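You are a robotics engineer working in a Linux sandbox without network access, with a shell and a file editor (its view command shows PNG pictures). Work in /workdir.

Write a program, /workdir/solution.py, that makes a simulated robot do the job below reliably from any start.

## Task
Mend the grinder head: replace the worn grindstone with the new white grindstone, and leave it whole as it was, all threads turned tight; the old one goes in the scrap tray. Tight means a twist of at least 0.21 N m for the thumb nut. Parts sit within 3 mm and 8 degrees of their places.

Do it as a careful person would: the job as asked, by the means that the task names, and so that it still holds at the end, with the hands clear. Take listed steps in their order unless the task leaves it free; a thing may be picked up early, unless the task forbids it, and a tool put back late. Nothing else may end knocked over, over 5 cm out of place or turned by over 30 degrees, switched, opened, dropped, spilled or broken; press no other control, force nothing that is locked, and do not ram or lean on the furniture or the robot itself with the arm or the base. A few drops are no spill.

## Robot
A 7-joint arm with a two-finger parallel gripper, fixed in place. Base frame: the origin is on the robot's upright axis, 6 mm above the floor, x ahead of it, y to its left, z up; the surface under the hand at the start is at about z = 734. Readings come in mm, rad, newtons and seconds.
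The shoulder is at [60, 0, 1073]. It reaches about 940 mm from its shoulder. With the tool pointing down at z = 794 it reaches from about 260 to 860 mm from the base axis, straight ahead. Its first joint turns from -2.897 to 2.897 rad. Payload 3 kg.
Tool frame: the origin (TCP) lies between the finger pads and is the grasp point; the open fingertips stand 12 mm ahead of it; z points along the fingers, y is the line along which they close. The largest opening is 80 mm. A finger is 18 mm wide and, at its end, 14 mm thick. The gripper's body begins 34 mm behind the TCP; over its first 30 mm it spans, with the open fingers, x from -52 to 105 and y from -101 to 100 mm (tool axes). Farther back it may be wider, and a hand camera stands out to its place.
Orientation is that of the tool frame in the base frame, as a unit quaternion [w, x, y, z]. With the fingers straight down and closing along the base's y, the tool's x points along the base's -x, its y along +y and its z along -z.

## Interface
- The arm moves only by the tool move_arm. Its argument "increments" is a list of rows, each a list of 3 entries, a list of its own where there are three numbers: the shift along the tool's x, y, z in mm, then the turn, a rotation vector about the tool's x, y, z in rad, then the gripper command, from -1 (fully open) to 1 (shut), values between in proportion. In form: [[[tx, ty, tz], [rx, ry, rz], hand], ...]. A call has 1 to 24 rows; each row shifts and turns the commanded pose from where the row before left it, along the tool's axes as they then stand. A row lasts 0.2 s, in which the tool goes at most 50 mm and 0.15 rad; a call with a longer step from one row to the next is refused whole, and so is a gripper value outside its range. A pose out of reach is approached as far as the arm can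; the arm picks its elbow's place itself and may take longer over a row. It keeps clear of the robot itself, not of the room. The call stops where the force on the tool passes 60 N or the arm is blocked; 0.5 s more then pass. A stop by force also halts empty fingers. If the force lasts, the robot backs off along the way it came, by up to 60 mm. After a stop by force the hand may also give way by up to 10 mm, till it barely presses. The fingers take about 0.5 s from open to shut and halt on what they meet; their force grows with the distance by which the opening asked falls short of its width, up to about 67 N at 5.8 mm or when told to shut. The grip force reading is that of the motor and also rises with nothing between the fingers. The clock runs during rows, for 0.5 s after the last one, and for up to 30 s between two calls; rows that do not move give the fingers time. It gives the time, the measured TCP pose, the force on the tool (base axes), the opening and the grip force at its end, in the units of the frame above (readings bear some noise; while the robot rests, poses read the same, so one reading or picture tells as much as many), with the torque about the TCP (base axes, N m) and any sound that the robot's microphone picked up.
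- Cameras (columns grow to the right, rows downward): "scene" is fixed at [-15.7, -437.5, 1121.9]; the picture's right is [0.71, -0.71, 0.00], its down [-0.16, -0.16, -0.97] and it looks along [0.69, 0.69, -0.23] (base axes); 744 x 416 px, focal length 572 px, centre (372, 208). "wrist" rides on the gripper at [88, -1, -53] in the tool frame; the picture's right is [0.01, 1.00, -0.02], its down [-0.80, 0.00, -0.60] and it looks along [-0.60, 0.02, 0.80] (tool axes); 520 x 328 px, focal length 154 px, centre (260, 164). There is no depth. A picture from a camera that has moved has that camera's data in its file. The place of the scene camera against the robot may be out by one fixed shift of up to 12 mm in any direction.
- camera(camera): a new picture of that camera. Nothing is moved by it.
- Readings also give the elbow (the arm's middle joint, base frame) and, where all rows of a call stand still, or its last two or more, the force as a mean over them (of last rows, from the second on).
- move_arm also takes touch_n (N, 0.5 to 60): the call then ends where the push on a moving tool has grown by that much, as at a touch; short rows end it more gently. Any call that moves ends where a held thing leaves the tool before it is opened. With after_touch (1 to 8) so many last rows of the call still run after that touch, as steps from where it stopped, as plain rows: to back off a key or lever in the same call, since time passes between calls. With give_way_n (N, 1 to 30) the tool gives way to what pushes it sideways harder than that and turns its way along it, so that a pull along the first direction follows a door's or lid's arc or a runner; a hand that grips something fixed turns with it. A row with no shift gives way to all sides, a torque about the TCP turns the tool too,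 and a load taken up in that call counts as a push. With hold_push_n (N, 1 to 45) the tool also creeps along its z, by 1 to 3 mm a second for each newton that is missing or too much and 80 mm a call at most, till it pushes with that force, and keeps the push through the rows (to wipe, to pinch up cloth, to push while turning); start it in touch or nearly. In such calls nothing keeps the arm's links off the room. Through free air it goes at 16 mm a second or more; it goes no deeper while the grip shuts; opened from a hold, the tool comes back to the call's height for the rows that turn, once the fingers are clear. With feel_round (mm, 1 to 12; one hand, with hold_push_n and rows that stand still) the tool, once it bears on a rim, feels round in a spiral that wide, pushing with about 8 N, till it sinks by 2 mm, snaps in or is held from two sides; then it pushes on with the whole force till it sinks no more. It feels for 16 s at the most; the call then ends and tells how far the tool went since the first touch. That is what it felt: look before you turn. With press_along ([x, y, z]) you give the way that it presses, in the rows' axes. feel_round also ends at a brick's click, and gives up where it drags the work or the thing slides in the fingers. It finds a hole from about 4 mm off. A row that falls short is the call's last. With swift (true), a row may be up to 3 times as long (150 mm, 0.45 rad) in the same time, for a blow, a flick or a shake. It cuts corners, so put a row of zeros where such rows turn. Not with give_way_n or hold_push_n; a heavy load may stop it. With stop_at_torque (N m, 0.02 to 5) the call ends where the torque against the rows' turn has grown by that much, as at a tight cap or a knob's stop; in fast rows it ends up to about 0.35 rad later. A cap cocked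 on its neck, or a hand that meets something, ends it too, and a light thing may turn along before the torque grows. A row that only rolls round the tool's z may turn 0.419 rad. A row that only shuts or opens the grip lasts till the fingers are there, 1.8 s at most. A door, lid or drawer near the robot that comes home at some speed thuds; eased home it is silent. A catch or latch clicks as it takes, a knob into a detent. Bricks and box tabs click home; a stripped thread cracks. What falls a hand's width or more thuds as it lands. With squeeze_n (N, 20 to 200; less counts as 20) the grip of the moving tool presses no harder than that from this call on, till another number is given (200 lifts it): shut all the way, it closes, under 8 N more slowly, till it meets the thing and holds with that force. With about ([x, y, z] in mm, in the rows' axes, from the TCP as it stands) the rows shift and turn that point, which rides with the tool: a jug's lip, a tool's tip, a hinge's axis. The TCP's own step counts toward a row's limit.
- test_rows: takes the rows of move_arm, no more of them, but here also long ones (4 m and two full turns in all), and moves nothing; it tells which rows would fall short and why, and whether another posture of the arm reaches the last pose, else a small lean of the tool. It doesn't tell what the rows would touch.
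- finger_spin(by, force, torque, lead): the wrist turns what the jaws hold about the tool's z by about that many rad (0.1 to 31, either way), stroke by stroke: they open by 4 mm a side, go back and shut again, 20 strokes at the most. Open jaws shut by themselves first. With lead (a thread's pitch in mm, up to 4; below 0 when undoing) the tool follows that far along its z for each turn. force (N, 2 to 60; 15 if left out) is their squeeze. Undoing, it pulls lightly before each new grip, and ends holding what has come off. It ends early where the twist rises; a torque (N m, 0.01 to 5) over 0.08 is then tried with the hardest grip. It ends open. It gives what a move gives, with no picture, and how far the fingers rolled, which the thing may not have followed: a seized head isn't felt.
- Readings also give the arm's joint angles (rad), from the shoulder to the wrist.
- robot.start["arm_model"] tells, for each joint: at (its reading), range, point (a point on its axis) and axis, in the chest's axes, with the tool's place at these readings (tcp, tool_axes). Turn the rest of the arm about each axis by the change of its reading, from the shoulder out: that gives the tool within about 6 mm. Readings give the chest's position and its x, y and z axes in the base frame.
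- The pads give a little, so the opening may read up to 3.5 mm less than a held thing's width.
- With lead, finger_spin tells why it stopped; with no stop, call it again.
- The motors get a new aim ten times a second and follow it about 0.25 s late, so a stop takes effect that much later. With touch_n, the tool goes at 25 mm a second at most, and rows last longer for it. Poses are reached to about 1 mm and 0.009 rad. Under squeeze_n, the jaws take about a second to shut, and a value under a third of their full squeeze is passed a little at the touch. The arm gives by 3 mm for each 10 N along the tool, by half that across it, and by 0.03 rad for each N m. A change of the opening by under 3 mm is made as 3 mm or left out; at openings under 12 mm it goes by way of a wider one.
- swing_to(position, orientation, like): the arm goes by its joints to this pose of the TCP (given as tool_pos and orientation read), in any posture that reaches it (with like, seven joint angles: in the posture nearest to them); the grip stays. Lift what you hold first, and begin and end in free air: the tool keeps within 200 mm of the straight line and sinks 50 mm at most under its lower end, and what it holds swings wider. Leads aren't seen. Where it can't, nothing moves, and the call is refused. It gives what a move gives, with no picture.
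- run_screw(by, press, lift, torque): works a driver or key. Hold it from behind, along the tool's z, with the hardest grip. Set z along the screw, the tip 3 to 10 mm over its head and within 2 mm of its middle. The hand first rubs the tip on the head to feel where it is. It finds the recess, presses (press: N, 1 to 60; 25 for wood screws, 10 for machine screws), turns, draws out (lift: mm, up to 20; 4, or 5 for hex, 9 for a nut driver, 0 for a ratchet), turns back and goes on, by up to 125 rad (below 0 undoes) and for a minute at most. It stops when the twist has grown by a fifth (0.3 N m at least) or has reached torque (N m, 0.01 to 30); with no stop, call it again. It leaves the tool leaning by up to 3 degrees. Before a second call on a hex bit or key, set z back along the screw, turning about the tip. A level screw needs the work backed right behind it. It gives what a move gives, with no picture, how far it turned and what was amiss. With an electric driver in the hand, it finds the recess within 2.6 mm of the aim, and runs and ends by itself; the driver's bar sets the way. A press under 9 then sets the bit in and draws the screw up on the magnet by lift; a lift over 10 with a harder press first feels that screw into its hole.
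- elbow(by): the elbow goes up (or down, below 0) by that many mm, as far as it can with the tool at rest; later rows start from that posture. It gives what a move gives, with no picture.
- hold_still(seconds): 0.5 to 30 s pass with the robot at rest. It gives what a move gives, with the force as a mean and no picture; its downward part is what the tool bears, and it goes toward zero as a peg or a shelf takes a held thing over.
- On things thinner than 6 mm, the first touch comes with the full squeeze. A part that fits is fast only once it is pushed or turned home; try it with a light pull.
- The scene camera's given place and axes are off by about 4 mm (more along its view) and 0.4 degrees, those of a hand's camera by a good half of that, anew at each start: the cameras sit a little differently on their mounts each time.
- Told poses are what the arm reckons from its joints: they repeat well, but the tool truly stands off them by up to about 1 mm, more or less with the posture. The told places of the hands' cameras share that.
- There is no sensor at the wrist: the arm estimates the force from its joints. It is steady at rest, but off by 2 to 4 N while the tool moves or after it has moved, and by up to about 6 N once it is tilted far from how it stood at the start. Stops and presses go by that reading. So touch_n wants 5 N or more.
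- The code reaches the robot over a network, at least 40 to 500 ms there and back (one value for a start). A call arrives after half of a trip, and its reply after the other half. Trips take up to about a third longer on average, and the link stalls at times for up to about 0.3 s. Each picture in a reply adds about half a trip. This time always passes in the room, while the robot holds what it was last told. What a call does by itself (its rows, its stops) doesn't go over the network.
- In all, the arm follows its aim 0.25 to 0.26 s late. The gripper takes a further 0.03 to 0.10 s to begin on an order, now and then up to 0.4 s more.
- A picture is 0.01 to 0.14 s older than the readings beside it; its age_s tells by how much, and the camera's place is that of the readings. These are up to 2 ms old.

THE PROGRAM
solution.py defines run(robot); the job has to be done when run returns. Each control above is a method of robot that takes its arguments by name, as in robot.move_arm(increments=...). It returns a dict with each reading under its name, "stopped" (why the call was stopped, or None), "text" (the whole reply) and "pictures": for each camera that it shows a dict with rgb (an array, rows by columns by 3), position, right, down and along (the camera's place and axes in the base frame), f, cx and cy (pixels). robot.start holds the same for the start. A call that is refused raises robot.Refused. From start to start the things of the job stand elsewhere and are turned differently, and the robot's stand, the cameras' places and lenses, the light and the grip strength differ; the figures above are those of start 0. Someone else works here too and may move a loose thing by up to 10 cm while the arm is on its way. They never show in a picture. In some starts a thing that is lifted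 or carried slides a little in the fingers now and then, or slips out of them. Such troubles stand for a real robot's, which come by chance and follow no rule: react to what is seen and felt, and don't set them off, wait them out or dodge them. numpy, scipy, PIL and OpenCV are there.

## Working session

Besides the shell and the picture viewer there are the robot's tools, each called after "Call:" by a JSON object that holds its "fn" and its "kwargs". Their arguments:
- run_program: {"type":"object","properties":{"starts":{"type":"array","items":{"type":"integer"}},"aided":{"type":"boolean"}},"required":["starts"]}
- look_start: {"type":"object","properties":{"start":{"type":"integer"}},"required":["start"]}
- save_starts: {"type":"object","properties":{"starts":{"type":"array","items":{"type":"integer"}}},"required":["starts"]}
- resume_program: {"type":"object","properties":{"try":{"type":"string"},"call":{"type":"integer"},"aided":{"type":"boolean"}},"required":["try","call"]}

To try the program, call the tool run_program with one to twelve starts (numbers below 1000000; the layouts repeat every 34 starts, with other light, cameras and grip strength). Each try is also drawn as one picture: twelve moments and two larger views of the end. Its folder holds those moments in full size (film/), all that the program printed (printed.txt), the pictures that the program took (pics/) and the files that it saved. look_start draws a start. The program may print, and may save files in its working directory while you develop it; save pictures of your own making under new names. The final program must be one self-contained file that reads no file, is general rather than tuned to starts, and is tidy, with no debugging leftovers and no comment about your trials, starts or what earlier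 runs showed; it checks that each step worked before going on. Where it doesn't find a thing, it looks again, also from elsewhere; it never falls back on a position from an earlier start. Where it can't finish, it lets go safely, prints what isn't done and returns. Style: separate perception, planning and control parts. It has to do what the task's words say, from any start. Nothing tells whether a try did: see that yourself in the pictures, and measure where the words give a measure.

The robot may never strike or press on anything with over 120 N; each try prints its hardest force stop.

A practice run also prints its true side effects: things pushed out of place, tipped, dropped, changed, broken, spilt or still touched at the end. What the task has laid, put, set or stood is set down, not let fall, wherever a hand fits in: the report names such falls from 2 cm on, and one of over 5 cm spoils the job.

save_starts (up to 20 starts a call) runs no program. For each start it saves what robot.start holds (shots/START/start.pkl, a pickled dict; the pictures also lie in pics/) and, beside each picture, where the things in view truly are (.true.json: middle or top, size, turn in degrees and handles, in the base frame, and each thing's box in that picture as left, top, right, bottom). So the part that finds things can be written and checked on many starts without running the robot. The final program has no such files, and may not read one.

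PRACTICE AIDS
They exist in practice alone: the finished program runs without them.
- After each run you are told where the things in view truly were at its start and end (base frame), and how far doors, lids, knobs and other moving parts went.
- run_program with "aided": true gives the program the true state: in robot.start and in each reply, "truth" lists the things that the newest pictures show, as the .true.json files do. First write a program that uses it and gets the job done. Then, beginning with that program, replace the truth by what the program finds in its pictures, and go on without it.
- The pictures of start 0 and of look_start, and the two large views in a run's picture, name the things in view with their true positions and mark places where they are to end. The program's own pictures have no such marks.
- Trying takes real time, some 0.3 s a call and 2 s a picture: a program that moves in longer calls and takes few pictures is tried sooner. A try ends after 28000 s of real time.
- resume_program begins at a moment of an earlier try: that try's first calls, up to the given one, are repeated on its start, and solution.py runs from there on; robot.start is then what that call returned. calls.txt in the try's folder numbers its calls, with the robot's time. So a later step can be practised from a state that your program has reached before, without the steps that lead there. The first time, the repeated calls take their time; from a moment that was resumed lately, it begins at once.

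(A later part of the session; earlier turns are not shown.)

```bash
cd /workdir && cat src/f_job.py; cat dev/debug.py dev/x_capture.py dev/build.sh dev/sub.py
```

```text
# ======================================================================================
# The job
# ======================================================================================

ROUGH_TABLE_Z = 734.0
PITCH = 1.25
STROKE = np.pi
FIRST_THREAD = STUD_TOP - 7       # height of the foot of a nut that is about to take the thread
TIGHT_TWIST = 0.55
ATTEMPTS = 5


class Mender:
    def __init__(self, robot):
        self.arm = Arm(robot)
        self.reach = self.arm.reach
        self.head = self.tray = self.table = None
        self.parts = []

    # ---- Getting about -----------------------------------------------------------------

    @property
    def table_z(self):
        return ROUGH_TABLE_Z if self.head is None else self.head.spot[2]

    @property
    def square_yaw(self):
        """The hand's heading that has the jaws close along the line of the studs."""
        return yaw_of(self.head.place) + np.pi / 2

    def travel(self, target, gap=None, cruise=None, step=45.0):
        """Goes up, across above everything on the table, and down to a pose in free air."""
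        cruise = self.table_z + 175 if cruise is None else cruise
        corners = [lifted_to(end, cruise) for end in (self.arm.aim, target) if end[2, 3] < cruise]
        self.arm.move(*corners, target, gap=gap, step=step)

    def carry(self, part, place):
        """Brings a held part to a pose in free air, no higher than it has to go."""
        cover, start = self.stack[0], self.arm.aim[:3, 3]
        foot = self.table_z + part.kind.entry * part.scale + 10
        if cover.mounted and passes_at(start, place[:3, 3], cover.spot) < 65 * cover.scale:
            foot = cover.spot[2] + cover.height + 10
        target = place @ inverse(part.held)
        self.travel(target, cruise=foot + target[2, 3] - place[2, 3], step=30)

    def pillars(self, *left_out):
        things = [thing for thing in (*self.parts, self.tray) if thing not in left_out]
        return np.vstack([pillars_of(BODY, self.head.place, self.head.scale)]
                         + [pillars_of(t.kind.shape, t.place, t.scale) for t in things])

    # ---- Looking -----------------------------------------------------------------------

    def look_at(self, spot, height, back=0.0, turn=0.0, gap=None):
        """A wrist picture from over a spot on the table, or from back towards the robot."""
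        yaw = self.reach.bearing(spot)
        position = at_height(spot - back * heading(yaw), self.table_z + height)
        self.travel(self.reach.drawn_in(hand_pose(position, yaw + turn)), gap)
        return self.arm.look()

    def head_candidates(self):
        arm, shoulder = self.arm, self.reach.shoulder
        views = [View(picture, arm.pose, arm.gap) for picture in arm.reading["pictures"].values()]
        ahead = self.reach.bearing(arm.pose[:3, 3])
        yield from head_spots(views, shoulder, ROUGH_TABLE_Z)
        for turn in (0.0, 0.6, -0.6):
            view = self.look_at(shoulder + 450 * heading(ahead + turn), 380)
            yield from head_spots([view, arm.look("scene")], shoulder, ROUGH_TABLE_Z)

    def find_head(self):
        """Returns a first fit of the head and the two pictures that gave it."""
        for spot in self.head_candidates():
            yaw = self.reach.bearing(spot)
            views = [self.look_at(spot, 325, back=200)]
            seen = sightings(views[0], HEAD, 1.0, spot, 150, (yaw - np.pi, yaw), (0.95, 1.05))
            if seen and seen[0].quality > 0.42:
                views.append(self.look_at(seen[0].place[:3, 3], 240, back=30))
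                fit = head_in_depth(views, seen[0])
                if fit and fit.quality > 0.42:
                    return fit, views
        raise Setback("the grinder head was not found")

    def measure_head(self, fit, views):
        """Fixes the head's pose and the camera's mount from several sides, its height by touch."""
        arm, reaches = self.arm, (6, 5, 4, 4, 3, 3, 2, 2, 1.5, 1.5)
        self.head = Thing("grinder head", HEAD, fit.scale, fit.place)
        for turn in (1.7, -1.3, 0.0):
            views.append(self.look_at(self.head.spot, 185 if turn else 165, turn=turn))
        from_top = Shape().include(HEAD.shape, z=-HEAD.height)
        fit = fit_shape(views, from_top, shifted(fit.place, self.head.height * UP), fit.scale,
                        (5, 5, 8, 0, 0, 0.05), None, 0.04, MOUNT_PLAY, reaches)
        on_rim = hand_pose(fit.place[:3, 3] + FINGERTIP * UP, yaw_of(arm.aim))
        arm.move(shifted(on_rim, 12 * UP), gap=44 * fit.scale)
        if not arm.feel(shifted(on_rim, -10 * UP), 6):
            raise Setback("the head's throat was not felt")
        top = lifted_to(fit.place, arm.height - FINGERTIP - 0.2)
        views.append(arm.look())
        arm.move(shifted(arm.aim, 15 * UP))
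        fit = fit_shape(views, from_top, top, fit.scale,
                        (5, 5, 0, 0, 0, 0.05), None, 0.04, MOUNT_PLAY, reaches)
        if fit.quality < 0.42:
            raise Setback("the head was not seen well enough")
        arm.mount = fit.mount
        self.head.scale = fit.scale
        self.head.place = shifted(fit.place, -self.head.height * UP)

    def survey(self):
        fit, views = self.find_head()
        self.measure_head(fit, views)
        head, overview = self.head, views[0]
        overview.camera = overview.told @ self.arm.mount
        self.table = TableMap(overview, head.spot - 100 * heading(self.square_yaw))

        def part(name, kind, x=0.0):
            seat = head.place @ pose(np.array([x, 0, kind.seat]) * head.scale)
            self.parts.append(Thing(name, kind, head.scale, seat, seat, mounted=True))
            return self.parts[-1]

        self.nuts = [part("left thumb nut", NUT, -STUD_OFFSET),
                     part("right thumb nut", NUT, STUD_OFFSET)]
        self.stack = [part("cover", COVER), part("upper plate", PLATE), part("auger", AUGER)]
        self.worn = part("worn grindstone", WORN_STONE)
        self.white = part("white grindstone", WHITE_STONE)
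        self.white.mounted = False
        self.white.place = head.place
        self.tray = Thing("scrap tray", TRAY, 1.0, head.place)
        for thing in (self.white, self.tray):
            if not self.spot_in(overview, thing, 450):
                self.search(thing)

    def spot_in(self, view, thing, radius):
        """Looks in a picture for a thing on the table, round where it was; tells if it is there."""
        kind, near = thing.kind, at_height(thing.spot, self.table_z)
        if kind is WHITE_STONE and view.eye[2] - self.table_z > 230:
            kind = DISTANT_STONE
        scale, sizes = (1.0, (0.93, 1.0, 1.07)) if kind is TRAY else (thing.scale, (1.0,))
        for seen in sightings(view, kind, scale, near, radius, sizes=sizes):
            if seen.quality > 0.42 and apart(seen.place[:3, 3], self.head.spot) > 70:
                thing.place = thing.turned_like(seen.place, yaw_of(thing.place))
                thing.scale = seen.scale
                return True
        return False

    def search(self, thing):
        """Looks for a thing from higher up and from several sides."""
        front = self.head.spot - 180 * heading(self.square_yaw)
        side = 220 * heading(self.square_yaw + np.pi / 2)
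        for spot, height in ((thing.spot, 200), (front, 300), (front + side, 240),
                             (front - side, 240), (front, 200)):
            if self.spot_in(self.look_at(spot, height, back=30), thing, 400):
                return
        raise Setback(f"the {thing.name} was not found")

    def update_hold(self, part):
        """Checks that a part is still in the hand and notes how it hangs; tells if it has slid."""
        arm = self.arm
        self.check_hold(part)
        seen = carried_place(arm.look(), part.kind, part.scale, arm.pose @ part.looks)
        looks = inverse(arm.pose) @ seen.place
        self.note_hold(part, seen)
        return False

    def note_hold(self, part, seen):
        pass

    def check_hold(self, part):
        if abs(self.arm.gap - part.width) > 4:
            raise Setback(f"the {part.name} is not between the jaws")

    # ---- Taking and leaving ------------------------------------------------------------

    def above(self, part, tool):
        """The pose over a grip from which the fingertips have yet to come down round the part."""
        return lifted_to(tool, part.spot[2] + part.height + FINGERTIP + 12)

    def reach_round(self, part, tool):
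        """Brings the open jaws down round a part."""
        arm = self.arm
        self.travel(self.above(part, tool), part.open_gap)
        if arm.feel(tool, 10, step=5) and arm.height > tool[2, 3] + 3:
            raise Setback(f"the fingers met something at the {part.name}")

    def shut_on(self, part):
        arm = self.arm
        arm.grip(SHUT)
        self.check_hold(part)
        part.held = inverse(arm.pose) @ part.place
        part.held[1, 3] = 0.0
        part.looks = part.held

    def pick_from_table(self, part, yaw):
        """Takes a part up with the hand heading near yaw(), and measures how it is held."""
        arm, kind, scale = self.arm, part.kind, part.scale
        for _ in range(2 * ATTEMPTS):
            before = part.spot
            top_view = self.look_at(before, 135, back=-45, gap=part.open_gap)
            if not self.spot_in(top_view, part, 130):
                self.search(part)
            elif apart(before, part.spot) < 5:
                break
        part.place = refit([top_view], kind, scale, part.place, (2, 2, 0, 0, 0, 0.1)).place
        tool = plan_grip(part, self.pillars(part), self.reach, yaw())
        if tool is None:
            raise Setback(f"the {part.name} is out of reach")
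        self.reach_round(part, tool)
        free = refit([top_view, arm.look()], kind, scale, part.place, (2, 2, 1.5, 0, 0, 0.1))
        self.note_hold(part, free)
        if free.quality < 0.42:
            raise Setback(f"the {part.name} is no longer where it was")
        part.place = free.place
        self.shut_on(part)
        view = arm.look()
        gripped = refit([view], kind, scale, arm.pose @ part.held, (2, 2, 0, 0, 0, 0.1))
        self.note_hold(part, gripped)
        part.held = inverse(arm.pose) @ gripped.place
        part.looks = inverse(arm.pose) @ carried_place(view, kind, scale, gripped.place).place
        arm.move(shifted(arm.aim, 12 * UP), step=8)

    def pick_from_head(self, part, lean=0.0):
        self.reach_round(part, hand_pose(part.grip_point(part.place, lean), self.square_yaw, lean))
        self.shut_on(part)
        self.draw_off(part)

    def draw_off(self, part):
        arm = self.arm
        rise = self.table_z + part.kind.entry * part.scale + 6 - (arm.aim @ part.held)[2, 3]
        stuck = arm.feel(shifted(arm.aim, rise * UP), 50, step=5)
        self.check_hold(part)
        if stuck:
            raise Setback(f"the {part.name} does not come off")
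        part.mounted = False

    def let_go(self, part):
        arm = self.arm
        held = arm.pose @ part.held
        part.place, part.held = upright(held[:3, 3], yaw_of(held)), None
        arm.grip(part.open_gap)
        arm.move(self.above(part, arm.aim), step=20)

    def set_down(self, part, place):
        arm = self.arm
        self.carry(part, shifted(place, 40 * UP))
        self.update_hold(part)
        tool = place @ inverse(part.held)
        if arm.feel(shifted(tool, 8 * UP), 10, step=5):
            raise Setback(f"something is in the way of the {part.name}")
        if not arm.feel(shifted(tool, -8 * UP), 6):
            raise Setback(f"nothing bears the {part.name}")
        self.check_hold(part)
        self.let_go(part)

    def park(self, part):
        others = [t for t in (*self.parts, self.tray) if t is not part and not t.mounted]
        spot = plan_parking(part, self.table, self.head, others, self.reach)
        if spot is None:
            raise Setback(f"there is no room for the {part.name}")
        aim = self.arm.aim
        self.set_down(part, plan_release(part, upright(spot, yaw_of(aim @ part.held)), 24,
                                         self.pillars(part), self.reach, yaw_of(aim)))

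    def slide_on(self, part, seat, slack):
        """Lowers a held part over its shaft or studs till it is within slack of a pose."""
        arm = self.arm
        entry = self.table_z + part.kind.entry * part.scale
        self.carry(part, lifted_to(seat, entry + 10))
        self.update_hold(part)
        for offset in search_pattern(1.0, 2):
            goal = shifted(seat, offset)
            arm.move(lifted_to(goal, entry + 4) @ inverse(part.held), step=5)
            arm.feel(shifted(goal, -5 * UP) @ inverse(part.held), 10, step=3)
            self.check_hold(part)
            if (arm.pose @ part.held)[2, 3] < seat[2, 3] + slack:
                return
            arm.move(shifted(arm.aim, (entry + 4 - (arm.aim @ part.held)[2, 3]) * UP), step=5)
        raise Setback(f"the {part.name} does not go on")

    # ---- Threads -----------------------------------------------------------------------

    def stroke_ends(self, nut):
        """The hand's headings between which it swings a nut: after and before tightening."""
        low = self.reach.bearing(nut.seat[:3, 3]) - 0.9
        return low, low + STROKE

    def is_threaded(self):
        """Pulls lightly at the gripped nut, and tells whether it held."""
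        arm = self.arm
        height = arm.height
        pull = height + 5 - arm.aim[2, 3]
        arm.run(plunge(-pull))
        held = arm.height - height < 2.5
        if held:
            arm.run(plunge(pull))
        return held

    def regrip(self, nut, yaw, height):
        """Opens the jaws, swings them round the nut to a heading and shuts them again."""
        arm, gap = self.arm, nut.width + 10
        tool = hand_pose(at_height(nut.seat[:3, 3], height), yaw_of(arm.aim))
        arm.run(jaws(gap) + arm.steps_between(arm.aim, tool, 10, gap)
                + roll(self.reach.unwound_yaw(tool) - yaw, gap) + jaws(SHUT))
        self.check_hold(nut)

    def unscrew(self, nut):
        arm, yaw = self.arm, self.stroke_ends(nut)[0]
        self.reach_round(nut, hand_pose(nut.grip_point(nut.place), yaw))
        self.shut_on(nut)
        loose = lifted_to(nut.seat, self.table_z + FIRST_THREAD * nut.scale)
        for stroke in range(30):
            arm.run(roll(-STROKE))
            nut.place = lifted_to(nut.seat, min(nut.spot[2] + PITCH / 2, loose[2, 3]))
            nut.held = nut.looks = inverse(arm.pose) @ loose
            if loose[2, 3] - nut.spot[2] < 3.5 and not self.is_threaded():
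                return self.draw_off(nut)
            self.regrip(nut, yaw, nut.grip_point(nut.place)[2])
        raise Setback(f"the {nut.name} does not come undone")

    def screw_on(self, nut):
        arm, yaw = self.arm, self.stroke_ends(nut)[1]
        loose = upright(at_height(nut.seat[:3, 3], self.table_z + FIRST_THREAD * nut.scale),
                        yaw + yaw_of(arm.aim @ nut.held) - yaw_of(arm.aim))
        self.slide_on(nut, loose, 3)
        arm.run(plunge(2))
        nut.mounted, nut.place = True, loose
        idle_twists = [arm.twist]
        for stroke in range(24):
            gentle = stroke == 0 or nut.spot[2] < nut.seat[2, 3] + 1.5
            if arm.run(roll(STROKE, per_row=TURN_PER_ROW if gentle else ROLL_PER_ROW),
                       stop_at_torque=0.35):
                idle_twists.append(arm.twist)
            elif self.tighten(nut, np.median(idle_twists)):
                self.let_go(nut)
                nut.place = nut.seat
                return
            if stroke == 0 and not self.is_threaded():
                raise Setback(f"the {nut.name} did not take the thread")
            nut.place = lifted_to(nut.seat, max(nut.spot[2] - PITCH / 2, nut.seat[2, 3]))
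            self.regrip(nut, yaw, nut.grip_point(nut.place)[2] - 1)
        raise Setback(f"the {nut.name} does not get tight")

    def tighten(self, nut, idle_twist):
        """Turns on in small steps while the stroke lasts; tells whether the nut is tight."""
        arm, twists = self.arm, []
        while self.reach.unwound_yaw(arm.aim) > self.stroke_ends(nut)[0]:
            arm.run(roll(0.1))
            twists.append(arm.twist - idle_twist)
            if len(twists) >= 3 and min(twists[-3:]) > 0.4 and np.mean(twists[-3:]) > TIGHT_TWIST:
                return True
            if len(twists) >= 12 and np.mean(twists[-12:]) > 0.33:
                return True
        return False

    # ---- The steps ---------------------------------------------------------------------

    def take_off(self, part):
        if not part.mounted:
            return
        if part.kind is NUT:
            self.unscrew(part)
        else:
            self.pick_from_head(part)
        self.park(part)

    def scrap(self, stone):
        tool = plan_scrapping(stone, self.tray, self.pillars(stone), self.reach)
        self.pick_from_head(stone, np.pi - tilt_of(tool))
        for _ in range(ATTEMPTS):
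            self.carry(stone, lifted_to(tool @ stone.held, self.table_z + 120))
            before = self.tray.spot
            if not self.spot_in(self.arm.look(), self.tray, 130):
                self.search(self.tray)
            tool = plan_scrapping(stone, self.tray, self.pillars(stone), self.reach)
            if apart(before, self.tray.spot) < 15:
                break
        place = tool @ stone.held
        self.set_down(stone, upright(at_height(place[:3, 3], self.table_z + 4), yaw_of(place)))

    def put_on(self, part):
        if part.kind is NUT:
            self.pick_from_table(part, lambda: self.stroke_ends(part)[1])
            return self.screw_on(part)
        self.pick_from_table(
            part, lambda: yaw_of(part.turned_like(part.place, yaw_of(part.seat))) + np.pi / 2)
        self.slide_on(part, plan_release(part, part.seat, part.kind.symmetry, self.pillars(part),
                                         self.reach, self.square_yaw), 2)
        self.let_go(part)
        part.mounted = True

    def recover(self, part):
        """Frees the hand after a setback, and finds out where the part has got to."""
        arm = self.arm
        if part.held is not None and not part.mounted and abs(arm.gap - part.width) < 4:
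            return self.park(part)
        lost, part.held = part.held is not None and not part.mounted, None
        arm.grip(part.open_gap)
        arm.move(lifted_to(arm.aim, self.table_z + 175))
        if lost:
            part.place = upright(at_height(arm.aim[:3, 3], self.table_z), yaw_of(part.place))
            self.search(part)

    def persist(self, step, part):
        for attempts_left in reversed(range(ATTEMPTS)):
            try:
                return step(part)
            except Setback:
                if not attempts_left:
                    raise
                self.recover(part)

    def mend(self):
        self.survey()
        for part in self.nuts + self.stack:
            self.persist(self.take_off, part)
        self.persist(self.scrap, self.worn)
        for part in [self.white] + self.stack[::-1] + self.nuts:
            self.persist(self.put_on, part)
        self.look_at(self.head.spot, 300, back=120, gap=FULL_GAP)


def run(robot):
    Mender(robot).mend()


# ---------------- development only ----------------
import pickle, traceback
np.set_printoptions(suppress=True, precision=2, linewidth=200)
import builtins
_log=open('log.txt','w')
def print(*a):
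    builtins.print(*a,file=_log,flush=True)
    if not str(a[0]).startswith((' ','==')): builtins.print(*a)
class Spy:
    def __init__(s, robot):
        s.r=robot; s.start=robot.start; s.Refused=robot.Refused; s.last=robot.start; s.n=0; s.calls=0; s.truth=None; s.stack=[]
    def move_arm(s, **kw):
        rep=s.last=s.r.move_arm(**kw); s.calls+=1
        w,x,y,z=rep['orientation']; T=pose(rep['tool_pos'],Rotation.from_quat([x,y,z,w]).as_matrix())
        extra=[l for l in rep['text'].split('\n') if not l.startswith(('chest','elbow','clock','orient','tool_pos','force','moment','finger_gap','grasp_force','joint','mean force'))]
        print(f"  #{s.calls} t{rep['clock']} {s.stack[-1] if s.stack else ''} n{len(kw['increments'])} p{rep['tool_pos']} y{np.degrees(yaw_of(T)):.1f} F{rep['force']} Mz{rep['moment'][2]} g{rep['finger_gap']}/{rep['grasp_force']}", ' | '.join(extra)[:170])
        return rep
    def camera(s, **kw):
        rep=s.r.camera(**kw); s.calls+=1; s.pic=rep['pictures'][kw['camera']]; s.truth=rep.get('truth'); return rep
    def __getattr__(s, n):
        def f(**kw):
            s.calls+=1; return getattr(s.r,n)(**kw)
        return f
SPY=None
def _trace(cls,name):
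    f=getattr(cls,name)
    def g(self,*a,**k):
        what=name+'('+','.join(x.name for x in a if isinstance(x,Thing))+')'
        if len(SPY.stack)<2: print('==',what,'call',SPY.calls)
        SPY.stack.append(name); SPY.what=what
        try: return f(self,*a,**k)
        except Setback as e:
            if not hasattr(e,'told'): print('!! SETBACK',what,e); e.told=1
            raise
        finally: SPY.stack.pop()
    setattr(cls,name,g)
def _fmt(T): return f"{T[:3,3].round(2)} yaw {np.degrees(yaw_of(T)):.1f} tilt {np.degrees(tilt_of(T)):.1f}"
def _truth(spot):
    if SPY.truth:
        for t in SPY.truth:
            if 'centre' in t and apart(t['centre'],spot)<25 and abs(t['foot_top_z'][0]-spot[2])<8: print('     T',t['name'],t['centre'],t['yaw'],t['tilt'],t['foot_top_z'])
_look=Arm.look
def look(self,camera='wrist'):
    v=_look(self,camera); SPY.n+=1
    things=[dict(name=t.name,scale=t.scale,place=t.place,seat=t.seat,mounted=t.mounted,held=t.held,looks=t.looks) for t in (*MENDER.parts,MENDER.tray,MENDER.head) if t is not None]
    pickle.dump(dict(pic=SPY.pic,tool=self.pose,gap=self.gap,mount=self.mount if camera=='wrist' else None,truth=SPY.truth,things=things,stack=list(SPY.stack)),open(f'v{SPY.n:03d}.pkl','wb'))
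    print(f'  #{SPY.calls} picture v{SPY.n:03d}',SPY.stack[-1:])
    return v
Arm.look=look
_spot=Mender.spot_in
def spot_in(self,view,thing,*a,**k):
    b=thing.place; r=_spot(self,view,thing,*a,**k); print('   spot',thing.name,r,_fmt(thing.place),'moved',round(apart(b[:3,3],thing.spot),1)); _truth(thing.spot); return r
Mender.spot_in=spot_in
_sightings=sightings
def sightings(*a,**k):
    r=_sightings(*a,**k); print('   sightings',[(round(x.quality,2),*x.place[:2,3].round().astype(int).tolist()) for x in r[:3]]); return r
def note_hold(self,part,seen):
    h=inverse(self.arm.pose)@seen.place; ref=inverse(self.arm.pose)@part.place if part.held is None else part.looks
    print('   hold',SPY.stack[-1][:6],part.name,'q',round(seen.quality,2),'at',h[:3,3],'d',(h-ref)[:3,3],'rot deg',np.degrees(Rotation.from_matrix(h[:3,:3]@ref[:3,:3].T).as_rotvec()),_fmt(seen.place)); _truth(seen.place[:3,3])
Mender.note_hold=note_hold
_mh=Mender.measure_head
def measure_head(self,*a):
    _mh(self,*a); print('   HEAD',_fmt(self.head.place),round(self.head.scale,4),'mount',self.arm.mount[:3,3],1e3*Rotation.from_matrix(self.arm.mount[:3,:3]).as_rotvec())
Mender.measure_head=measure_head
_lg=Mender.let_go
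def let_go(self,part,*a,**k):
    h=self.arm.pose@part.held; print('   LETGO',part.name,_fmt(h),'vs seat',(h-part.seat)[:3,3],'over table',round(h[2,3]-self.table_z,2)); return _lg(self,part,*a,**k)
Mender.let_go=let_go
for _n,_f in list(vars(Mender).items()):
    if callable(_f) and _n not in('__init__','mend','pillars','above','note_hold','spot_in','travel','look_at','head_candidates','persist','steps','stroke_ends','check_hold'): _trace(Mender,_n)
_init=Mender.__init__
def __init__(self,robot):
    global MENDER
    MENDER=self; _init(self,robot)
Mender.__init__=__init__
_run=run
def run(robot):
    global SPY
    SPY=Spy(robot)
    try: _run(SPY)
    except Exception: print(traceback.format_exc()[-500:])
_so=Mender.slide_on
def slide_on(self,part,seat,slack):
    arm=self.arm
    entry=self.table_z+part.kind.entry*part.scale
    self.carry(part,lifted_to(seat,entry+10))
    if part.name!='right thumb nut':
      tests=[(np.array(d),) for d in ((1,0,0),(-1,0,0),(0,1,0),(0,-1,0))]
      deep={'cover':92,'upper plate':84}.get(part.name,part.kind.entry-8)
      for (d,) in tests:
        for m in (1.0,2.0,3.0):
            goal=shifted(seat,self.head.place[:3,:3]@d*m)
            arm.move(lifted_to(goal,entry+4)@inverse(part.held),step=5)
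            t=arm.feel(lifted_to(goal,self.table_z+deep*part.scale)@inverse(part.held),10,step=3)
            h=arm.pose@part.held
            print(' CAP',part.name,d[:2]*m,'touch',t,'foot',round((h[2,3]-self.table_z)/part.scale,1),'xy',(self.head.place[:3,:3].T@(h-seat)[:3,3])[:2],'F',arm.reading['force'])
            self.check_hold(part)
            arm.move(shifted(arm.aim,(entry+4-(arm.aim@part.held)[2,3])*UP),step=8)
            if t and h[2,3]-self.table_z>(deep+4)*part.scale: break
    return _so(self,part,seat,slack)
Mender.slide_on=slide_on
#!/bin/sh
cd /workdir
cat src/a_geometry.py src/b_parts.py src/c_view.py src/d_plan.py src/e_control.py src/f_job.py "$@" > solution.py
python3 -c "import ast;ast.parse(open('solution.py').read())" && wc -l solution.py
def sub(p,pairs):
    s=open(p).read()
    for a,b in pairs:
        assert s.count(a)==1,(p,a,s.count(a))
        s=s.replace(a,b)
    open(p,'w').write(s)
def between(p,a,b,new):
    s=open(p).read(); i=s.index(a); j=s.index(b,i+1) if b else len(s)
    open(p,'w').write(s[:i]+new+s[j:])
```

```bash
cd /workdir && for s in 3 8; do echo "--- $s"; grep -E "^ CAP" runs/016_start$s/log.txt | cut -c1-130; done
```

```text
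--- 3
 CAP white grindstone [1. 0.] touch False foot 105.5 xy [ 0.3  -0.21] F [-2.5, -0.2, -2.9]
 CAP white grindstone [2. 0.] touch False foot 105.8 xy [ 0.09 -0.24] F [-4.3, 2.4, -2.7]
 CAP white grindstone [3. 0.] touch False foot 106.0 xy [ 0.2  -0.56] F [-3.3, 4.1, -1.2]
 CAP white grindstone [-1.  0.] touch False foot 105.8 xy [-0.5  -0.37] F [0.1, -0.8, -2.1]
 CAP white grindstone [-2.  0.] touch False foot 106.0 xy [-0.59 -0.66] F [1.0, -2.1, -2.1]
 CAP white grindstone [-3.  0.] touch False foot 105.4 xy [-0.36 -0.31] F [1.6, -3.3, -2.0]
 CAP white grindstone [0. 1.] touch True foot 109.4 xy [-0.35  0.02] F [-1.0, -2.5, -3.3]
 CAP white grindstone [0. 2.] touch True foot 113.4 xy [0.02 2.08] F [-1.3, 0.2, -1.8]
 CAP white grindstone [ 0. -1.] touch False foot 106.0 xy [-0.41 -1.03] F [-1.7, 0.1, -1.9]
 CAP white grindstone [ 0. -2.] touch False foot 106.8 xy [-0.27 -0.69] F [1.0, 2.3, -1.3]
 CAP white grindstone [ 0. -3.] touch False foot 107.3 xy [-0.3  -0.81] F [1.4, 2.2, -1.1]
 CAP auger [1. 0.] touch False foot 106.1 xy [-0.03  0.18] F [-2.6, 1.1, -0.2]
 CAP auger [2. 0.] touch False foot 105.7 xy [-0.11 -0.36] F [-3.2, 2.7, -0.2]
 CAP auger [3. 0.] touch False foot 107.0 xy [ 0.03 -0.31] F [-3.4, 3.6, 0.9]
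 CAP auger [-1.  0.] touch False foot 106.1 xy [-1.02 -0.39] F [1.8, -1.0, -0.5]
 CAP auger [-2.  0.] touch False foot 106.1 xy [-0.77  0.36] F [-0.2, -2.2, -0.1]
 CAP auger [-3.  0.] touch False foot 106.5 xy [-1.05  0.3 ] F [3.1, -1.4, -0.1]
 CAP auger [0. 1.] touch False foot 105.5 xy [-0.65  0.85] F [-3.7, 0.1, -1.0]
 CAP auger [0. 2.] touch True foot 109.9 xy [-0.96  0.86] F [-4.6, -2.3, 0.3]
 CAP auger [0. 3.] touch True foot 114.9 xy [0.34 4.02] F [-0.6, 0.8, 0.1]
 CAP auger [ 0. -1.] touch False foot 107.0 xy [-0.68 -0.01] F [1.8, 3.8, 0.0]
 CAP auger [ 0. -2.] touch False foot 107.1 xy [-0.45  0.12] F [1.4, 5.0, 1.0]
 CAP auger [ 0. -3.] touch True foot 112.2 xy [-0.78 -1.15] F [1.0, 2.4, 1.0]
 CAP upper plate [1. 0.] touch False foot 83.2 xy [ 0.69 -0.24] F [-1.4, 0.9, -4.3]
 CAP upper plate [2. 0.] touch False foot 82.9 xy [ 0.67 -0.37] F [-2.6, 2.9, -3.6]
 CAP upper plate [3. 0.] touch True foot 94.4 xy [ 0.65 -0.32] F [-3.8, 2.5, -3.7]
 CAP upper plate [-1.  0.] touch False foot 84.2 xy [ 0.31 -0.07] F [-0.6, 0.3, -5.4]
 CAP upper plate [-2.  0.] touch False foot 83.5 xy [-0.84  0.08] F [-1.0, -0.5, -3.9]
 CAP upper plate [-3.  0.] touch True foot 95.0 xy [-1.28  0.17] F [-0.6, -2.1, -3.1]
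 CAP upper plate [0. 1.] touch False foot 84.0 xy [-0.45  0.62] F [-1.4, 0.0, -3.8]
 CAP upper plate [0. 2.] touch True foot 95.2 xy [-0.19  1.43] F [-0.7, -0.3, -3.7]
 CAP upper plate [ 0. -1.] touch False foot 84.5 xy [-0.28 -0.5 ] F [-0.8, 0.0, -4.3]
 CAP upper plate [ 0. -2.] touch False foot 84.4 xy [-0.09 -1.16] F [1.7, 2.8, -1.9]
 CAP upper plate [ 0. -3.] touch False foot 85.3 xy [-0.06 -1.21] F [3.2, 5.1, -2.1]
 CAP cover [1. 0.] touch False foot 92.6 xy [1.07 0.27] F [-0.8, -0.2, -2.2]
 CAP cover [2. 0.] touch False foot 91.4 xy [1.   0.08] F [-3.0, 0.6, -1.6]
 CAP cover [3. 0.] touch False foot 91.9 xy [1.15 0.06] F [-3.1, 2.5, -1.6]
 CAP cover [-1.  0.] touch False foot 92.2 xy [-0.51  0.37] F [-1.4, 0.0, -1.9]
 CAP cover [-2.  0.] touch False foot 92.4 xy [-0.87  0.  ] F [1.6, -2.4, -2.5]
 CAP cover [-3.  0.] touch True foot 101.7 xy [-3.21  0.98] F [-1.3, 1.4, -0.6]
 CAP cover [0. 1.] touch False foot 92.7 xy [0.46 0.62] F [-1.3, 0.2, -2.2]
 CAP cover [0. 2.] touch True foot 100.1 xy [0.31 1.04] F [-1.9, -0.3, -2.1]
 CAP cover [ 0. -1.] touch False foot 91.6 xy [ 0.07 -0.25] F [-0.9, -0.2, -2.5]
 CAP cover [ 0. -2.] touch False foot 91.6 xy [ 0.21 -1.16] F [0.5, 2.1, -3.9]
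 CAP cover [ 0. -3.] touch False foot 92.4 xy [ 0.24 -0.66] F [4.0, 2.6, -2.3]
 CAP left thumb nut [1. 0.] touch False foot 93.8 xy [ 0.53 -0.16] F [-3.3, 1.5, 2.5]
 CAP left thumb nut [2. 0.] touch True foot 94.1 xy [0.82 0.16] F [-1.5, 2.1, 0.7]
 CAP left thumb nut [3. 0.] touch True foot 101.8 xy [3.34 0.33] F [-1.3, 0.2, 0.5]
 CAP left thumb nut [-1.  0.] touch False foot 94.2 xy [ 0.5  -0.09] F [1.3, -3.1, 2.8]
 CAP left thumb nut [-2.  0.] touch True foot 100.9 xy [-0.71  0.31] F [-0.1, -2.6, 0.2]
 CAP left thumb nut [0. 1.] touch True foot 101.0 xy [-0.03  1.18] F [-0.5, -0.3, -0.3]
 CAP left thumb nut [ 0. -1.] touch True foot 93.9 xy [0.71 0.07] F [1.9, -2.7, -0.3]
 CAP left thumb nut [ 0. -2.] touch True foot 101.6 xy [-0.99 -2.07] F [-1.4, 0.2, -1.0]
--- 8
 CAP white grindstone [1. 0.] touch False foot 105.6 xy [ 0.29 -0.09] F [0.2, 0.2, -0.9]
 CAP white grindstone [2. 0.] touch False foot 105.3 xy [ 0.42 -0.13] F [-0.7, 1.2, 0.5]
 CAP white grindstone [3. 0.] touch False foot 106.4 xy [ 0.39 -0.23] F [-1.3, 2.9, 0.4]
 CAP white grindstone [-1.  0.] touch False foot 105.7 xy [-0.43 -0.08] F [1.4, -2.4, -1.4]
 CAP white grindstone [-2.  0.] touch False foot 105.5 xy [-0.28 -0.02] F [4.1, -2.5, -0.8]
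 CAP white grindstone [-3.  0.] touch True foot 114.7 xy [-3.27  0.75] F [1.6, -1.3, 0.7]
 CAP white grindstone [0. 1.] touch False foot 105.1 xy [0.11 0.27] F [-0.1, -1.2, -0.8]
 CAP white grindstone [0. 2.] touch False foot 104.7 xy [0.05 0.18] F [-2.6, -3.2, 0.0]
 CAP white grindstone [0. 3.] touch False foot 105.3 xy [-0.33  1.5 ] F [-0.2, -2.5, -0.1]
 CAP white grindstone [ 0. -1.] touch False foot 107.5 xy [-0.29  0.33] F [5.3, 3.2, 0.0]
 CAP white grindstone [ 0. -2.] touch False foot 107.5 xy [ 0.17 -0.84] F [4.9, 0.0, -1.1]
 CAP white grindstone [ 0. -3.] touch False foot 107.2 xy [ 0.27 -1.19] F [4.9, 2.5, -0.7]
 CAP auger [1. 0.] touch False foot 105.8 xy [0.39 0.49] F [1.7, 2.5, 0.6]
 CAP auger [2. 0.] touch False foot 106.5 xy [0.68 0.4 ] F [0.5, 1.3, 1.1]
 CAP auger [3. 0.] touch False foot 107.2 xy [0.63 0.38] F [2.3, 3.8, 3.1]
 CAP auger [-1.  0.] touch False foot 106.8 xy [0.11 0.49] F [4.7, -2.1, 1.8]
 CAP auger [-2.  0.] touch False foot 109.9 xy [-0.18  0.42] F [4.2, -3.1, 6.7]
 CAP auger [-3.  0.] touch True foot 114.6 xy [-3.46  0.01] F [-0.8, -1.3, 2.2]
 CAP auger [0. 1.] touch False foot 105.9 xy [0.02 0.75] F [1.0, -0.3, 0.0]
 CAP auger [0. 2.] touch True foot 110.8 xy [0.1  1.46] F [1.2, -1.7, 1.3]
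 CAP auger [ 0. -1.] touch False foot 106.9 xy [0.62 0.1 ] F [5.7, 2.5, 2.3]
 CAP auger [ 0. -2.] touch True foot 109.7 xy [0.22 0.3 ] F [5.4, -0.5, 2.0]
 CAP auger [ 0. -3.] touch True foot 114.6 xy [-0.66 -4.01] F [1.1, 0.4, 2.5]
 CAP upper plate [1. 0.] touch False foot 84.2 xy [ 0.19 -0.38] F [1.0, -0.5, -1.0]
 CAP upper plate [2. 0.] touch False foot 83.8 xy [ 0.59 -0.56] F [-0.1, 0.6, -1.3]
 CAP upper plate [3. 0.] touch True foot 97.0 xy [3.15 0.66] F [1.2, -1.2, -0.7]
 CAP upper plate [-1.  0.] touch False foot 83.8 xy [-0.95 -0.34] F [2.3, 0.2, -0.9]
 CAP upper plate [-2.  0.] touch False foot 83.8 xy [-1.   -0.55] F [1.9, -3.4, 0.1]
 CAP upper plate [-3.  0.] touch True foot 95.4 xy [-1.28  0.2 ] F [2.7, -2.2, -1.2]
 CAP upper plate [0. 1.] touch True foot 94.1 xy [-0.9   0.47] F [-0.5, -1.1, -1.0]
 CAP upper plate [ 0. -1.] touch False foot 83.8 xy [-0.58 -0.43] F [1.8, -2.3, -2.1]
 CAP upper plate [ 0. -2.] touch False foot 83.6 xy [ 0.09 -1.36] F [2.7, 1.9, -1.2]
 CAP upper plate [ 0. -3.] touch False foot 84.3 xy [-0.03 -1.68] F [4.5, 2.3, -0.5]
 CAP cover [1. 0.] touch False foot 92.3 xy [ 0.88 -0.36] F [2.5, 0.3, 0.9]
 CAP cover [2. 0.] touch False foot 92.5 xy [ 0.74 -0.27] F [-0.6, 2.5, 0.1]
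 CAP cover [3. 0.] touch True foot 101.8 xy [3.51 0.44] F [-0.7, 0.5, 0.4]
 CAP cover [-1.  0.] touch False foot 92.5 xy [-0.84 -0.08] F [1.9, -1.9, 1.2]
 CAP cover [-2.  0.] touch False foot 92.0 xy [-0.94 -0.28] F [3.8, -4.2, 0.6]
 CAP cover [-3.  0.] touch True foot 99.8 xy [-1.    0.19] F [2.4, -1.3, 0.1]
 CAP cover [0. 1.] touch True foot 100.5 xy [-0.85  1.03] F [-1.5, -1.6, -0.9]
 CAP cover [ 0. -1.] touch False foot 92.0 xy [ 0.01 -0.79] F [3.2, 3.1, -0.6]
 CAP cover [ 0. -2.] touch False foot 92.8 xy [ 0.21 -1.03] F [1.8, 2.1, 0.0]
 CAP cover [ 0. -3.] touch False foot 93.3 xy [-0.07 -1.19] F [5.2, 2.0, 0.3]
 CAP left thumb nut [1. 0.] touch False foot 93.0 xy [1.18 0.06] F [0.3, -2.4, 1.7]
 CAP left thumb nut [2. 0.] touch False foot 93.5 xy [1.11 0.22] F [1.3, 2.0, 0.9]
 CAP left thumb nut [3. 0.] touch False foot 93.1 xy [1.36 0.23] F [0.1, 2.1, 1.0]
 CAP left thumb nut [-1.  0.] touch True foot 102.2 xy [-1.11  1.13] F [0.4, 0.8, 0.8]
 CAP left thumb nut [0. 1.] touch True foot 100.8 xy [0.9  0.62] F [0.4, 0.4, 1.6]
 CAP left thumb nut [ 0. -1.] touch True foot 102.2 xy [-0.84 -0.65] F [2.4, 0.3, -0.4]
```

```bash
cd /workdir && echo "--- 1"; grep -E "hold|SETBACK|LETGO|^==|HEAD|  T " runs/016_start1/log.txt | cut -c1-190 | head -150
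```

```text
--- 1
== survey() call 0
== find_head() call 0
== measure_head() call 4
   HEAD [803.42  18.53 735.06] yaw -94.0 tilt 0.0 1.0284 mount [ 1.66 -2.57 -1.53] [-3.85  0.85  4.6 ]
     T white grindstone [629.0, -8.0, 750.0] -81.0 0 [735.0, 765.0]
     T scrap tray [793.0, 246.0, 751.0] -83.0 0 [735.0, 767.0]
== take_off(left thumb nut) call 14
== unscrew(left thumb nut) call 14
== park(left thumb nut) call 50
  #52 picture v007 ['update_hold']
   hold update left thumb nut q 0.5 at [ 0.92  0.16 12.7 ] d [ 1.74  0.56 -2.58] rot deg [ 0.   -0.59 -2.13] [665.04 169.24 777.7 ] yaw -92.2 tilt 0.7
     T thumb nut [664.0, 170.0, 787.0] 12.0 0 [776.0, 797.0]
   LETGO left thumb nut [663.94 170.91 734.32] yaw -94.3 tilt 0.1 vs seat [-144.57   79.69  -88.88] over table -0.74
== take_off(right thumb nut) call 56
== unscrew(right thumb nut) call 56
== park(right thumb nut) call 105
  #107 picture v008 ['update_hold']
   hold update right thumb nut q 0.61 at [ 1.74  0.35 13.77] d [ 1.12  0.12 -2.01] rot deg [ 0.   -1.17 -1.7 ] [ 735.55 -175.32  777.03] yaw -78.2 tilt 1.2
     T thumb nut [735.0, -175.0, 786.0] 105.0 0 [776.0, 797.0]
   LETGO right thumb nut [ 734.68 -175.    734.52] yaw -79.5 tilt 0.0 vs seat [ -63.64 -120.84  -88.68] over table -0.54
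== take_off(cover) call 111
== pick_from_head(cover) call 111
== park(cover) call 115
  #117 picture v009 ['update_hold']
   hold update cover q 0.72 at [ 0.89  0.77 36.37] d [ 0.69  0.77 -0.35] rot deg [-0.   -0.28  0.  ] [ 613.56 -163.81  774.63] yaw -94.0 tilt 0.4
     T throat cover [614.0, -164.0, 799.0] -94.0 0 [774.0, 825.0]
   LETGO cover [ 614.2  -164.06  735.19] yaw -94.0 tilt 0.2 vs seat [-189.22 -182.59  -80.5 ] over table 0.13
== take_off(upper plate) call 121
== pick_from_head(upper plate) call 121
== park(upper plate) call 125
  #127 picture v010 ['update_hold']
   hold update upper plate q 0.82 at [ 0.41  0.15 25.46] d [ 0.71  0.15 -1.02] rot deg [-0.   -0.41  0.31] [587.85 265.22 774.54] yaw -94.3 tilt 0.5
     T upper grinding plate [588.0, 265.0, 789.0] -94.0 0 [774.0, 804.0]
   LETGO upper plate [588.5  264.77 735.13] yaw -94.0 tilt 0.1 vs seat [-214.92  246.24  -67.5 ] over table 0.07
== take_off(auger) call 131
== pick_from_head(auger) call 131
== park(auger) call 135
  #137 picture v011 ['update_hold']
   hold update auger q 0.62 at [-2.26 -0.03 26.14] d [-1.92 -0.03  0.44] rot deg [-0.    0.76  0.08] [620.75 110.81 773.35] yaw -94.1 tilt 0.6
     T feed auger [619.0, 111.0, 791.0] -94.0 0 [774.0, 809.0]
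   LETGO auger [617.69 110.68 735.4 ] yaw -94.0 tilt 0.0 vs seat [-185.72   92.15  -84.3 ] over table 0.34
== scrap(worn grindstone) call 141
== pick_from_head(worn grindstone) call 141
== carry(worn grindstone) call 145
     T scrap tray [793.0, 246.0, 751.0] -83.0 0 [735.0, 767.0]
== set_down(worn grindstone) call 147
  #149 picture v013 ['update_hold']
   hold update worn grindstone q 0.78 at [ 0.34  0.21 29.04] d [-0.25  0.21 -0.67] rot deg [-0.   -0.44  0.28] [793.7  246.87 779.36] yaw -71.5 tilt 0.2
     T worn grindstone [794.0, 246.0, 793.0] -71.0 0 [779.0, 808.0]
   LETGO worn grindstone [793.78 246.2  739.39] yaw -71.7 tilt 0.1 vs seat [ -9.63 227.67 -50.9 ] over table 4.33
== put_on(white grindstone) call 153
== pick_from_table(white grindstone) call 153
     T white grindstone [629.0, -8.0, 750.0] -81.0 0 [735.0, 765.0]
   hold pick_f white grindstone q 0.81 at [ 0.2  -0.1  27.64] d [ 0.17  0.18 -1.5 ] rot deg [-0.    0.    0.27] [628.42  -7.29 736.56] yaw -141.1 tilt 0.0
     T white grindstone [629.0, -8.0, 750.0] -81.0 0 [735.0, 765.0]
   hold pick_f white grindstone q 0.82 at [ 0.25  0.36 27.74] d [-0.    0.36 -0.  ] rot deg [0. 0. 0.] [628.36  -6.84 736.56] yaw -141.1 tilt 0.0
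     T white grindstone [629.0, -7.0, 750.0] -81.0 0 [735.0, 765.0]
== carry(white grindstone) call 161
== slide_on(white grindstone) call 198
  #200 picture v017 ['update_hold']
   hold update white grindstone q 0.8 at [-0.84  0.29 27.47] d [-0.93 -0.07 -0.47] rot deg [ 0.   -1.32  0.09] [804.62  18.62 862.04] yaw -154.1 tilt 1.5
     T white grindstone [804.0, 18.0, 876.0] -94.0 2 [860.0, 892.0]
== let_go(white grindstone) call 202
   LETGO white grindstone [803.74  18.51 791.46] yaw -154.1 tilt 0.2 vs seat [ 0.32 -0.02  1.17] over table 56.4
== put_on(auger) call 204
== pick_from_table(auger) call 204
     T feed auger [618.0, 111.0, 753.0] -94.0 0 [735.0, 771.0]
   hold pick_f auger q 0.62 at [ 0.04  0.91 25.78] d [ 0.33  0.14 -1.46] rot deg [ 0.    0.   -0.25] [617.23 110.81 736.52] yaw -94.2 tilt 0.0
     T feed auger [618.0, 111.0, 753.0] -94.0 0 [735.0, 771.0]
   hold pick_f auger q 0.57 at [-0.04  0.2  26.08] d [0.02 0.2  0.  ] rot deg [ 0.    0.   -0.39] [617.15 110.1  736.52] yaw -93.8 tilt 0.0
     T feed auger [618.0, 110.0, 753.0] -94.0 0 [735.0, 771.0]
== carry(auger) call 212
== slide_on(auger) call 240
  #242 picture v021 ['update_hold']
   hold update auger q 0.61 at [-3.31  0.25 27.84] d [-0.6   0.06  0.37] rot deg [ 0.   -1.43 -0.33] [806.79  17.94 860.88] yaw -93.8 tilt 1.5
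     T feed auger [804.0, 18.0, 879.0] -94.0 0 [861.0, 896.0]
== let_go(auger) call 244
   LETGO auger [803.35  18.2  820.62] yaw -94.0 tilt 0.3 vs seat [-0.07 -0.34  0.92] over table 85.56
== put_on(upper plate) call 246
== pick_from_table(upper plate) call 246
     T upper grinding plate [589.0, 265.0, 751.0] -94.0 0 [735.0, 766.0]
   hold pick_f upper plate q 0.75 at [ 0.7  -0.42 26.21] d [ 0.14  0.15 -0.83] rot deg [ 0.    0.   -0.01] [587.87 265.34 735.89] yaw -94.4 tilt 0.0
     T upper grinding plate [589.0, 265.0, 751.0] -94.0 0 [735.0, 766.0]
   hold pick_f upper plate q 0.79 at [ 0.58  0.17 26.31] d [-0.01  0.17  0.  ] rot deg [ 0.  0. -0.] [587.94 266.02 735.89] yaw -94.4 tilt 0.0
     T upper grinding plate [589.0, 265.0, 751.0] -94.0 0 [735.0, 766.0]
== carry(upper plate) call 254
== slide_on(upper plate) call 273
  #275 picture v025 ['update_hold']
   hold update upper plate q 0.54 at [ 1.33  0.47 30.21] d [0.85 0.31 4.08] rot deg [0.   0.82 2.16] [802.32  18.69 860.5 ] yaw -96.3 tilt 0.8
     T upper grinding plate [803.0, 18.0, 875.0] -90.0 1 [859.0, 891.0]
!! SETBACK slide_on(upper plate) the upper plate does not go on
== recover(upper plate) call 332
== park(upper plate) call 332
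  #334 picture v026 ['update_hold']
   hold update upper plate q 0.58 at [ 1.13  0.34 33.66] d [0.64 0.18 7.54] rot deg [ 0.    0.48 -0.49] [586.99 265.06 768.84] yaw -93.6 tilt 0.4
     T upper grinding plate [588.0, 265.0, 783.0] -87.0 1 [767.0, 799.0]
   LETGO upper plate [588.63 264.32 742.99] yaw -94.2 tilt 0.0 vs seat [-214.78  245.78  -59.64] over table 7.93
== put_on(upper plate) call 338
== pick_from_table(upper plate) call 338
     T upper grinding plate [589.0, 264.0, 751.0] -87.0 0 [735.0, 766.0]
   hold pick_f upper plate q 0.72 at [ 0.3   0.79 25.95] d [ 0.21  0.37 -0.79] rot deg [-0.   -0.   -0.03] [588.57 264.43 735.84] yaw -87.1 tilt 0.0
     T upper grinding plate [589.0, 264.0, 751.0] -87.0 0 [735.0, 766.0]
   hold pick_f upper plate q 0.77 at [ 0.3   0.49 26.15] d [ 0.01  0.49 -0.  ] rot deg [0.   0.   0.06] [588.58 264.08 735.84] yaw -87.2 tilt 0.0
     T upper grinding plate [589.0, 264.0, 751.0] -87.0 0 [735.0, 766.0]
== carry(upper plate) call 346
== slide_on(upper plate) call 383
  #385 picture v030 ['update_hold']
   hold update upper plate q 0.76 at [-1.47  0.27 28.95] d [-1.79 -0.23  3.09] rot deg [-0.   -3.26  0.16] [804.95  18.57 863.05] yaw -94.1 tilt 3.5
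     T upper grinding plate [805.0, 18.0, 877.0] -94.0 3 [859.0, 896.0]
!! SETBACK slide_on(upper plate) the upper plate does not go on
== recover(upper plate) call 442
== park(upper plate) call 442
  #444 picture v031 ['update_hold']
   hold update upper plate q 0.77 at [ 1.25  0.24 27.69] d [ 0.93 -0.26  1.82] rot deg [ 0.    0.31 -0.26] [587.54 264.48 773.01] yaw -93.9 tilt 0.2
     T upper grinding plate [588.0, 264.0, 787.0] -94.0 0 [772.0, 803.0]
   LETGO upper plate [588.54 265.26 737.75] yaw -94.2 tilt 0.1 vs seat [-214.88  246.73  -64.88] over table 2.69
== put_on(upper plate) call 448
== pick_from_table(upper plate) call 448
     T upper grinding plate [589.0, 265.0, 751.0] -94.0 0 [735.0, 766.0]
   hold pick_f upper plate q 0.75 at [-0.12 -0.11 25.81] d [ 0.28  0.05 -0.53] rot deg [-0.   -0.   -0.02] [588.31 265.03 735.59] yaw -94.1 tilt 0.0
     T upper grinding plate [589.0, 265.0, 751.0] -94.0 0 [735.0, 766.0]
   hold pick_f upper plate q 0.76 at [ 0.05  0.4  25.91] d [ 0.12  0.4  -0.  ] rot deg [-0.   -0.   -0.04] [588.23 265.55 735.59] yaw -94.0 tilt 0.0
     T upper grinding plate [589.0, 265.0, 751.0] -94.0 0 [735.0, 766.0]
== carry(upper plate) call 456
== slide_on(upper plate) call 493
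  #495 picture v035 ['update_hold']
   hold update upper plate q 0.76 at [-0.37  0.33 25.45] d [-0.47 -0.08 -0.1 ] rot deg [-0.   -0.26 -0.15] [804.14  18.2  866.55] yaw -93.9 tilt 0.7
     T upper grinding plate [805.0, 18.0, 881.0] -94.0 0 [865.0, 897.0]
== let_go(upper plate) call 497
   LETGO upper plate [803.33  18.8  802.69] yaw -93.9 tilt 0.1 vs seat [-0.09  0.27  0.06] over table 67.63
== put_on(cover) call 499
== pick_from_table(cover) call 499
     T throat cover [615.0, -164.0, 761.0] -94.0 0 [735.0, 786.0]
   hold pick_f cover q 0.78 at [ 0.64 -0.29 35.42] d [ 0.29  0.03 -1.32] rot deg [ 0.    0.   -0.07] [ 614.24 -163.58  736.38] yaw -94.0 tilt 0.0
     T throat cover [615.0, -164.0, 761.0] -94.0 0 [735.0, 786.0]
   hold pick_f cover q 0.73 at [ 0.57  0.31 35.42] d [0.12 0.31 0.  ] rot deg [-0.   -0.    0.01] [ 614.15 -163.18  736.38] yaw -94.0 tilt 0.0
     T throat cover [615.0, -164.0, 761.0] -94.0 0 [735.0, 786.0]
== carry(cover) call 507
== slide_on(cover) call 541
  #543 picture v039 ['update_hold']
   hold update cover q 0.65 at [ 0.55  0.13 34.99] d [ 0.03 -0.2  -0.21] rot deg [0.   0.33 0.02] [803.37  18.2  865.61] yaw -93.9 tilt 0.2
     T throat cover [804.0, 18.0, 890.0] -94.0 0 [864.0, 916.0]
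== let_go(cover) call 545
   LETGO cover [803.96  18.61 816.08] yaw -93.9 tilt 0.3 vs seat [0.55 0.08 0.39] over table 81.02
== put_on(left thumb nut) call 547
== pick_from_table(left thumb nut) call 547
     T thumb nut [664.0, 170.0, 746.0] 12.0 0 [735.0, 757.0]
   hold pick_f left thumb nut q 0.66 at [-0.19  0.1  15.32] d [-0.09  0.   -0.93] rot deg [0.  0.  0.6] [663.   170.86 735.98] yaw -79.1 tilt 0.0
     T thumb nut [664.0, 170.0, 746.0] 12.0 0 [735.0, 757.0]
   hold pick_f left thumb nut q 0.49 at [-0.19 -0.25 14.72] d [-0.16 -0.25 -0.  ] rot deg [-0.    0.   -1.45] [662.9  171.   735.98] yaw -77.7 tilt 0.0
```

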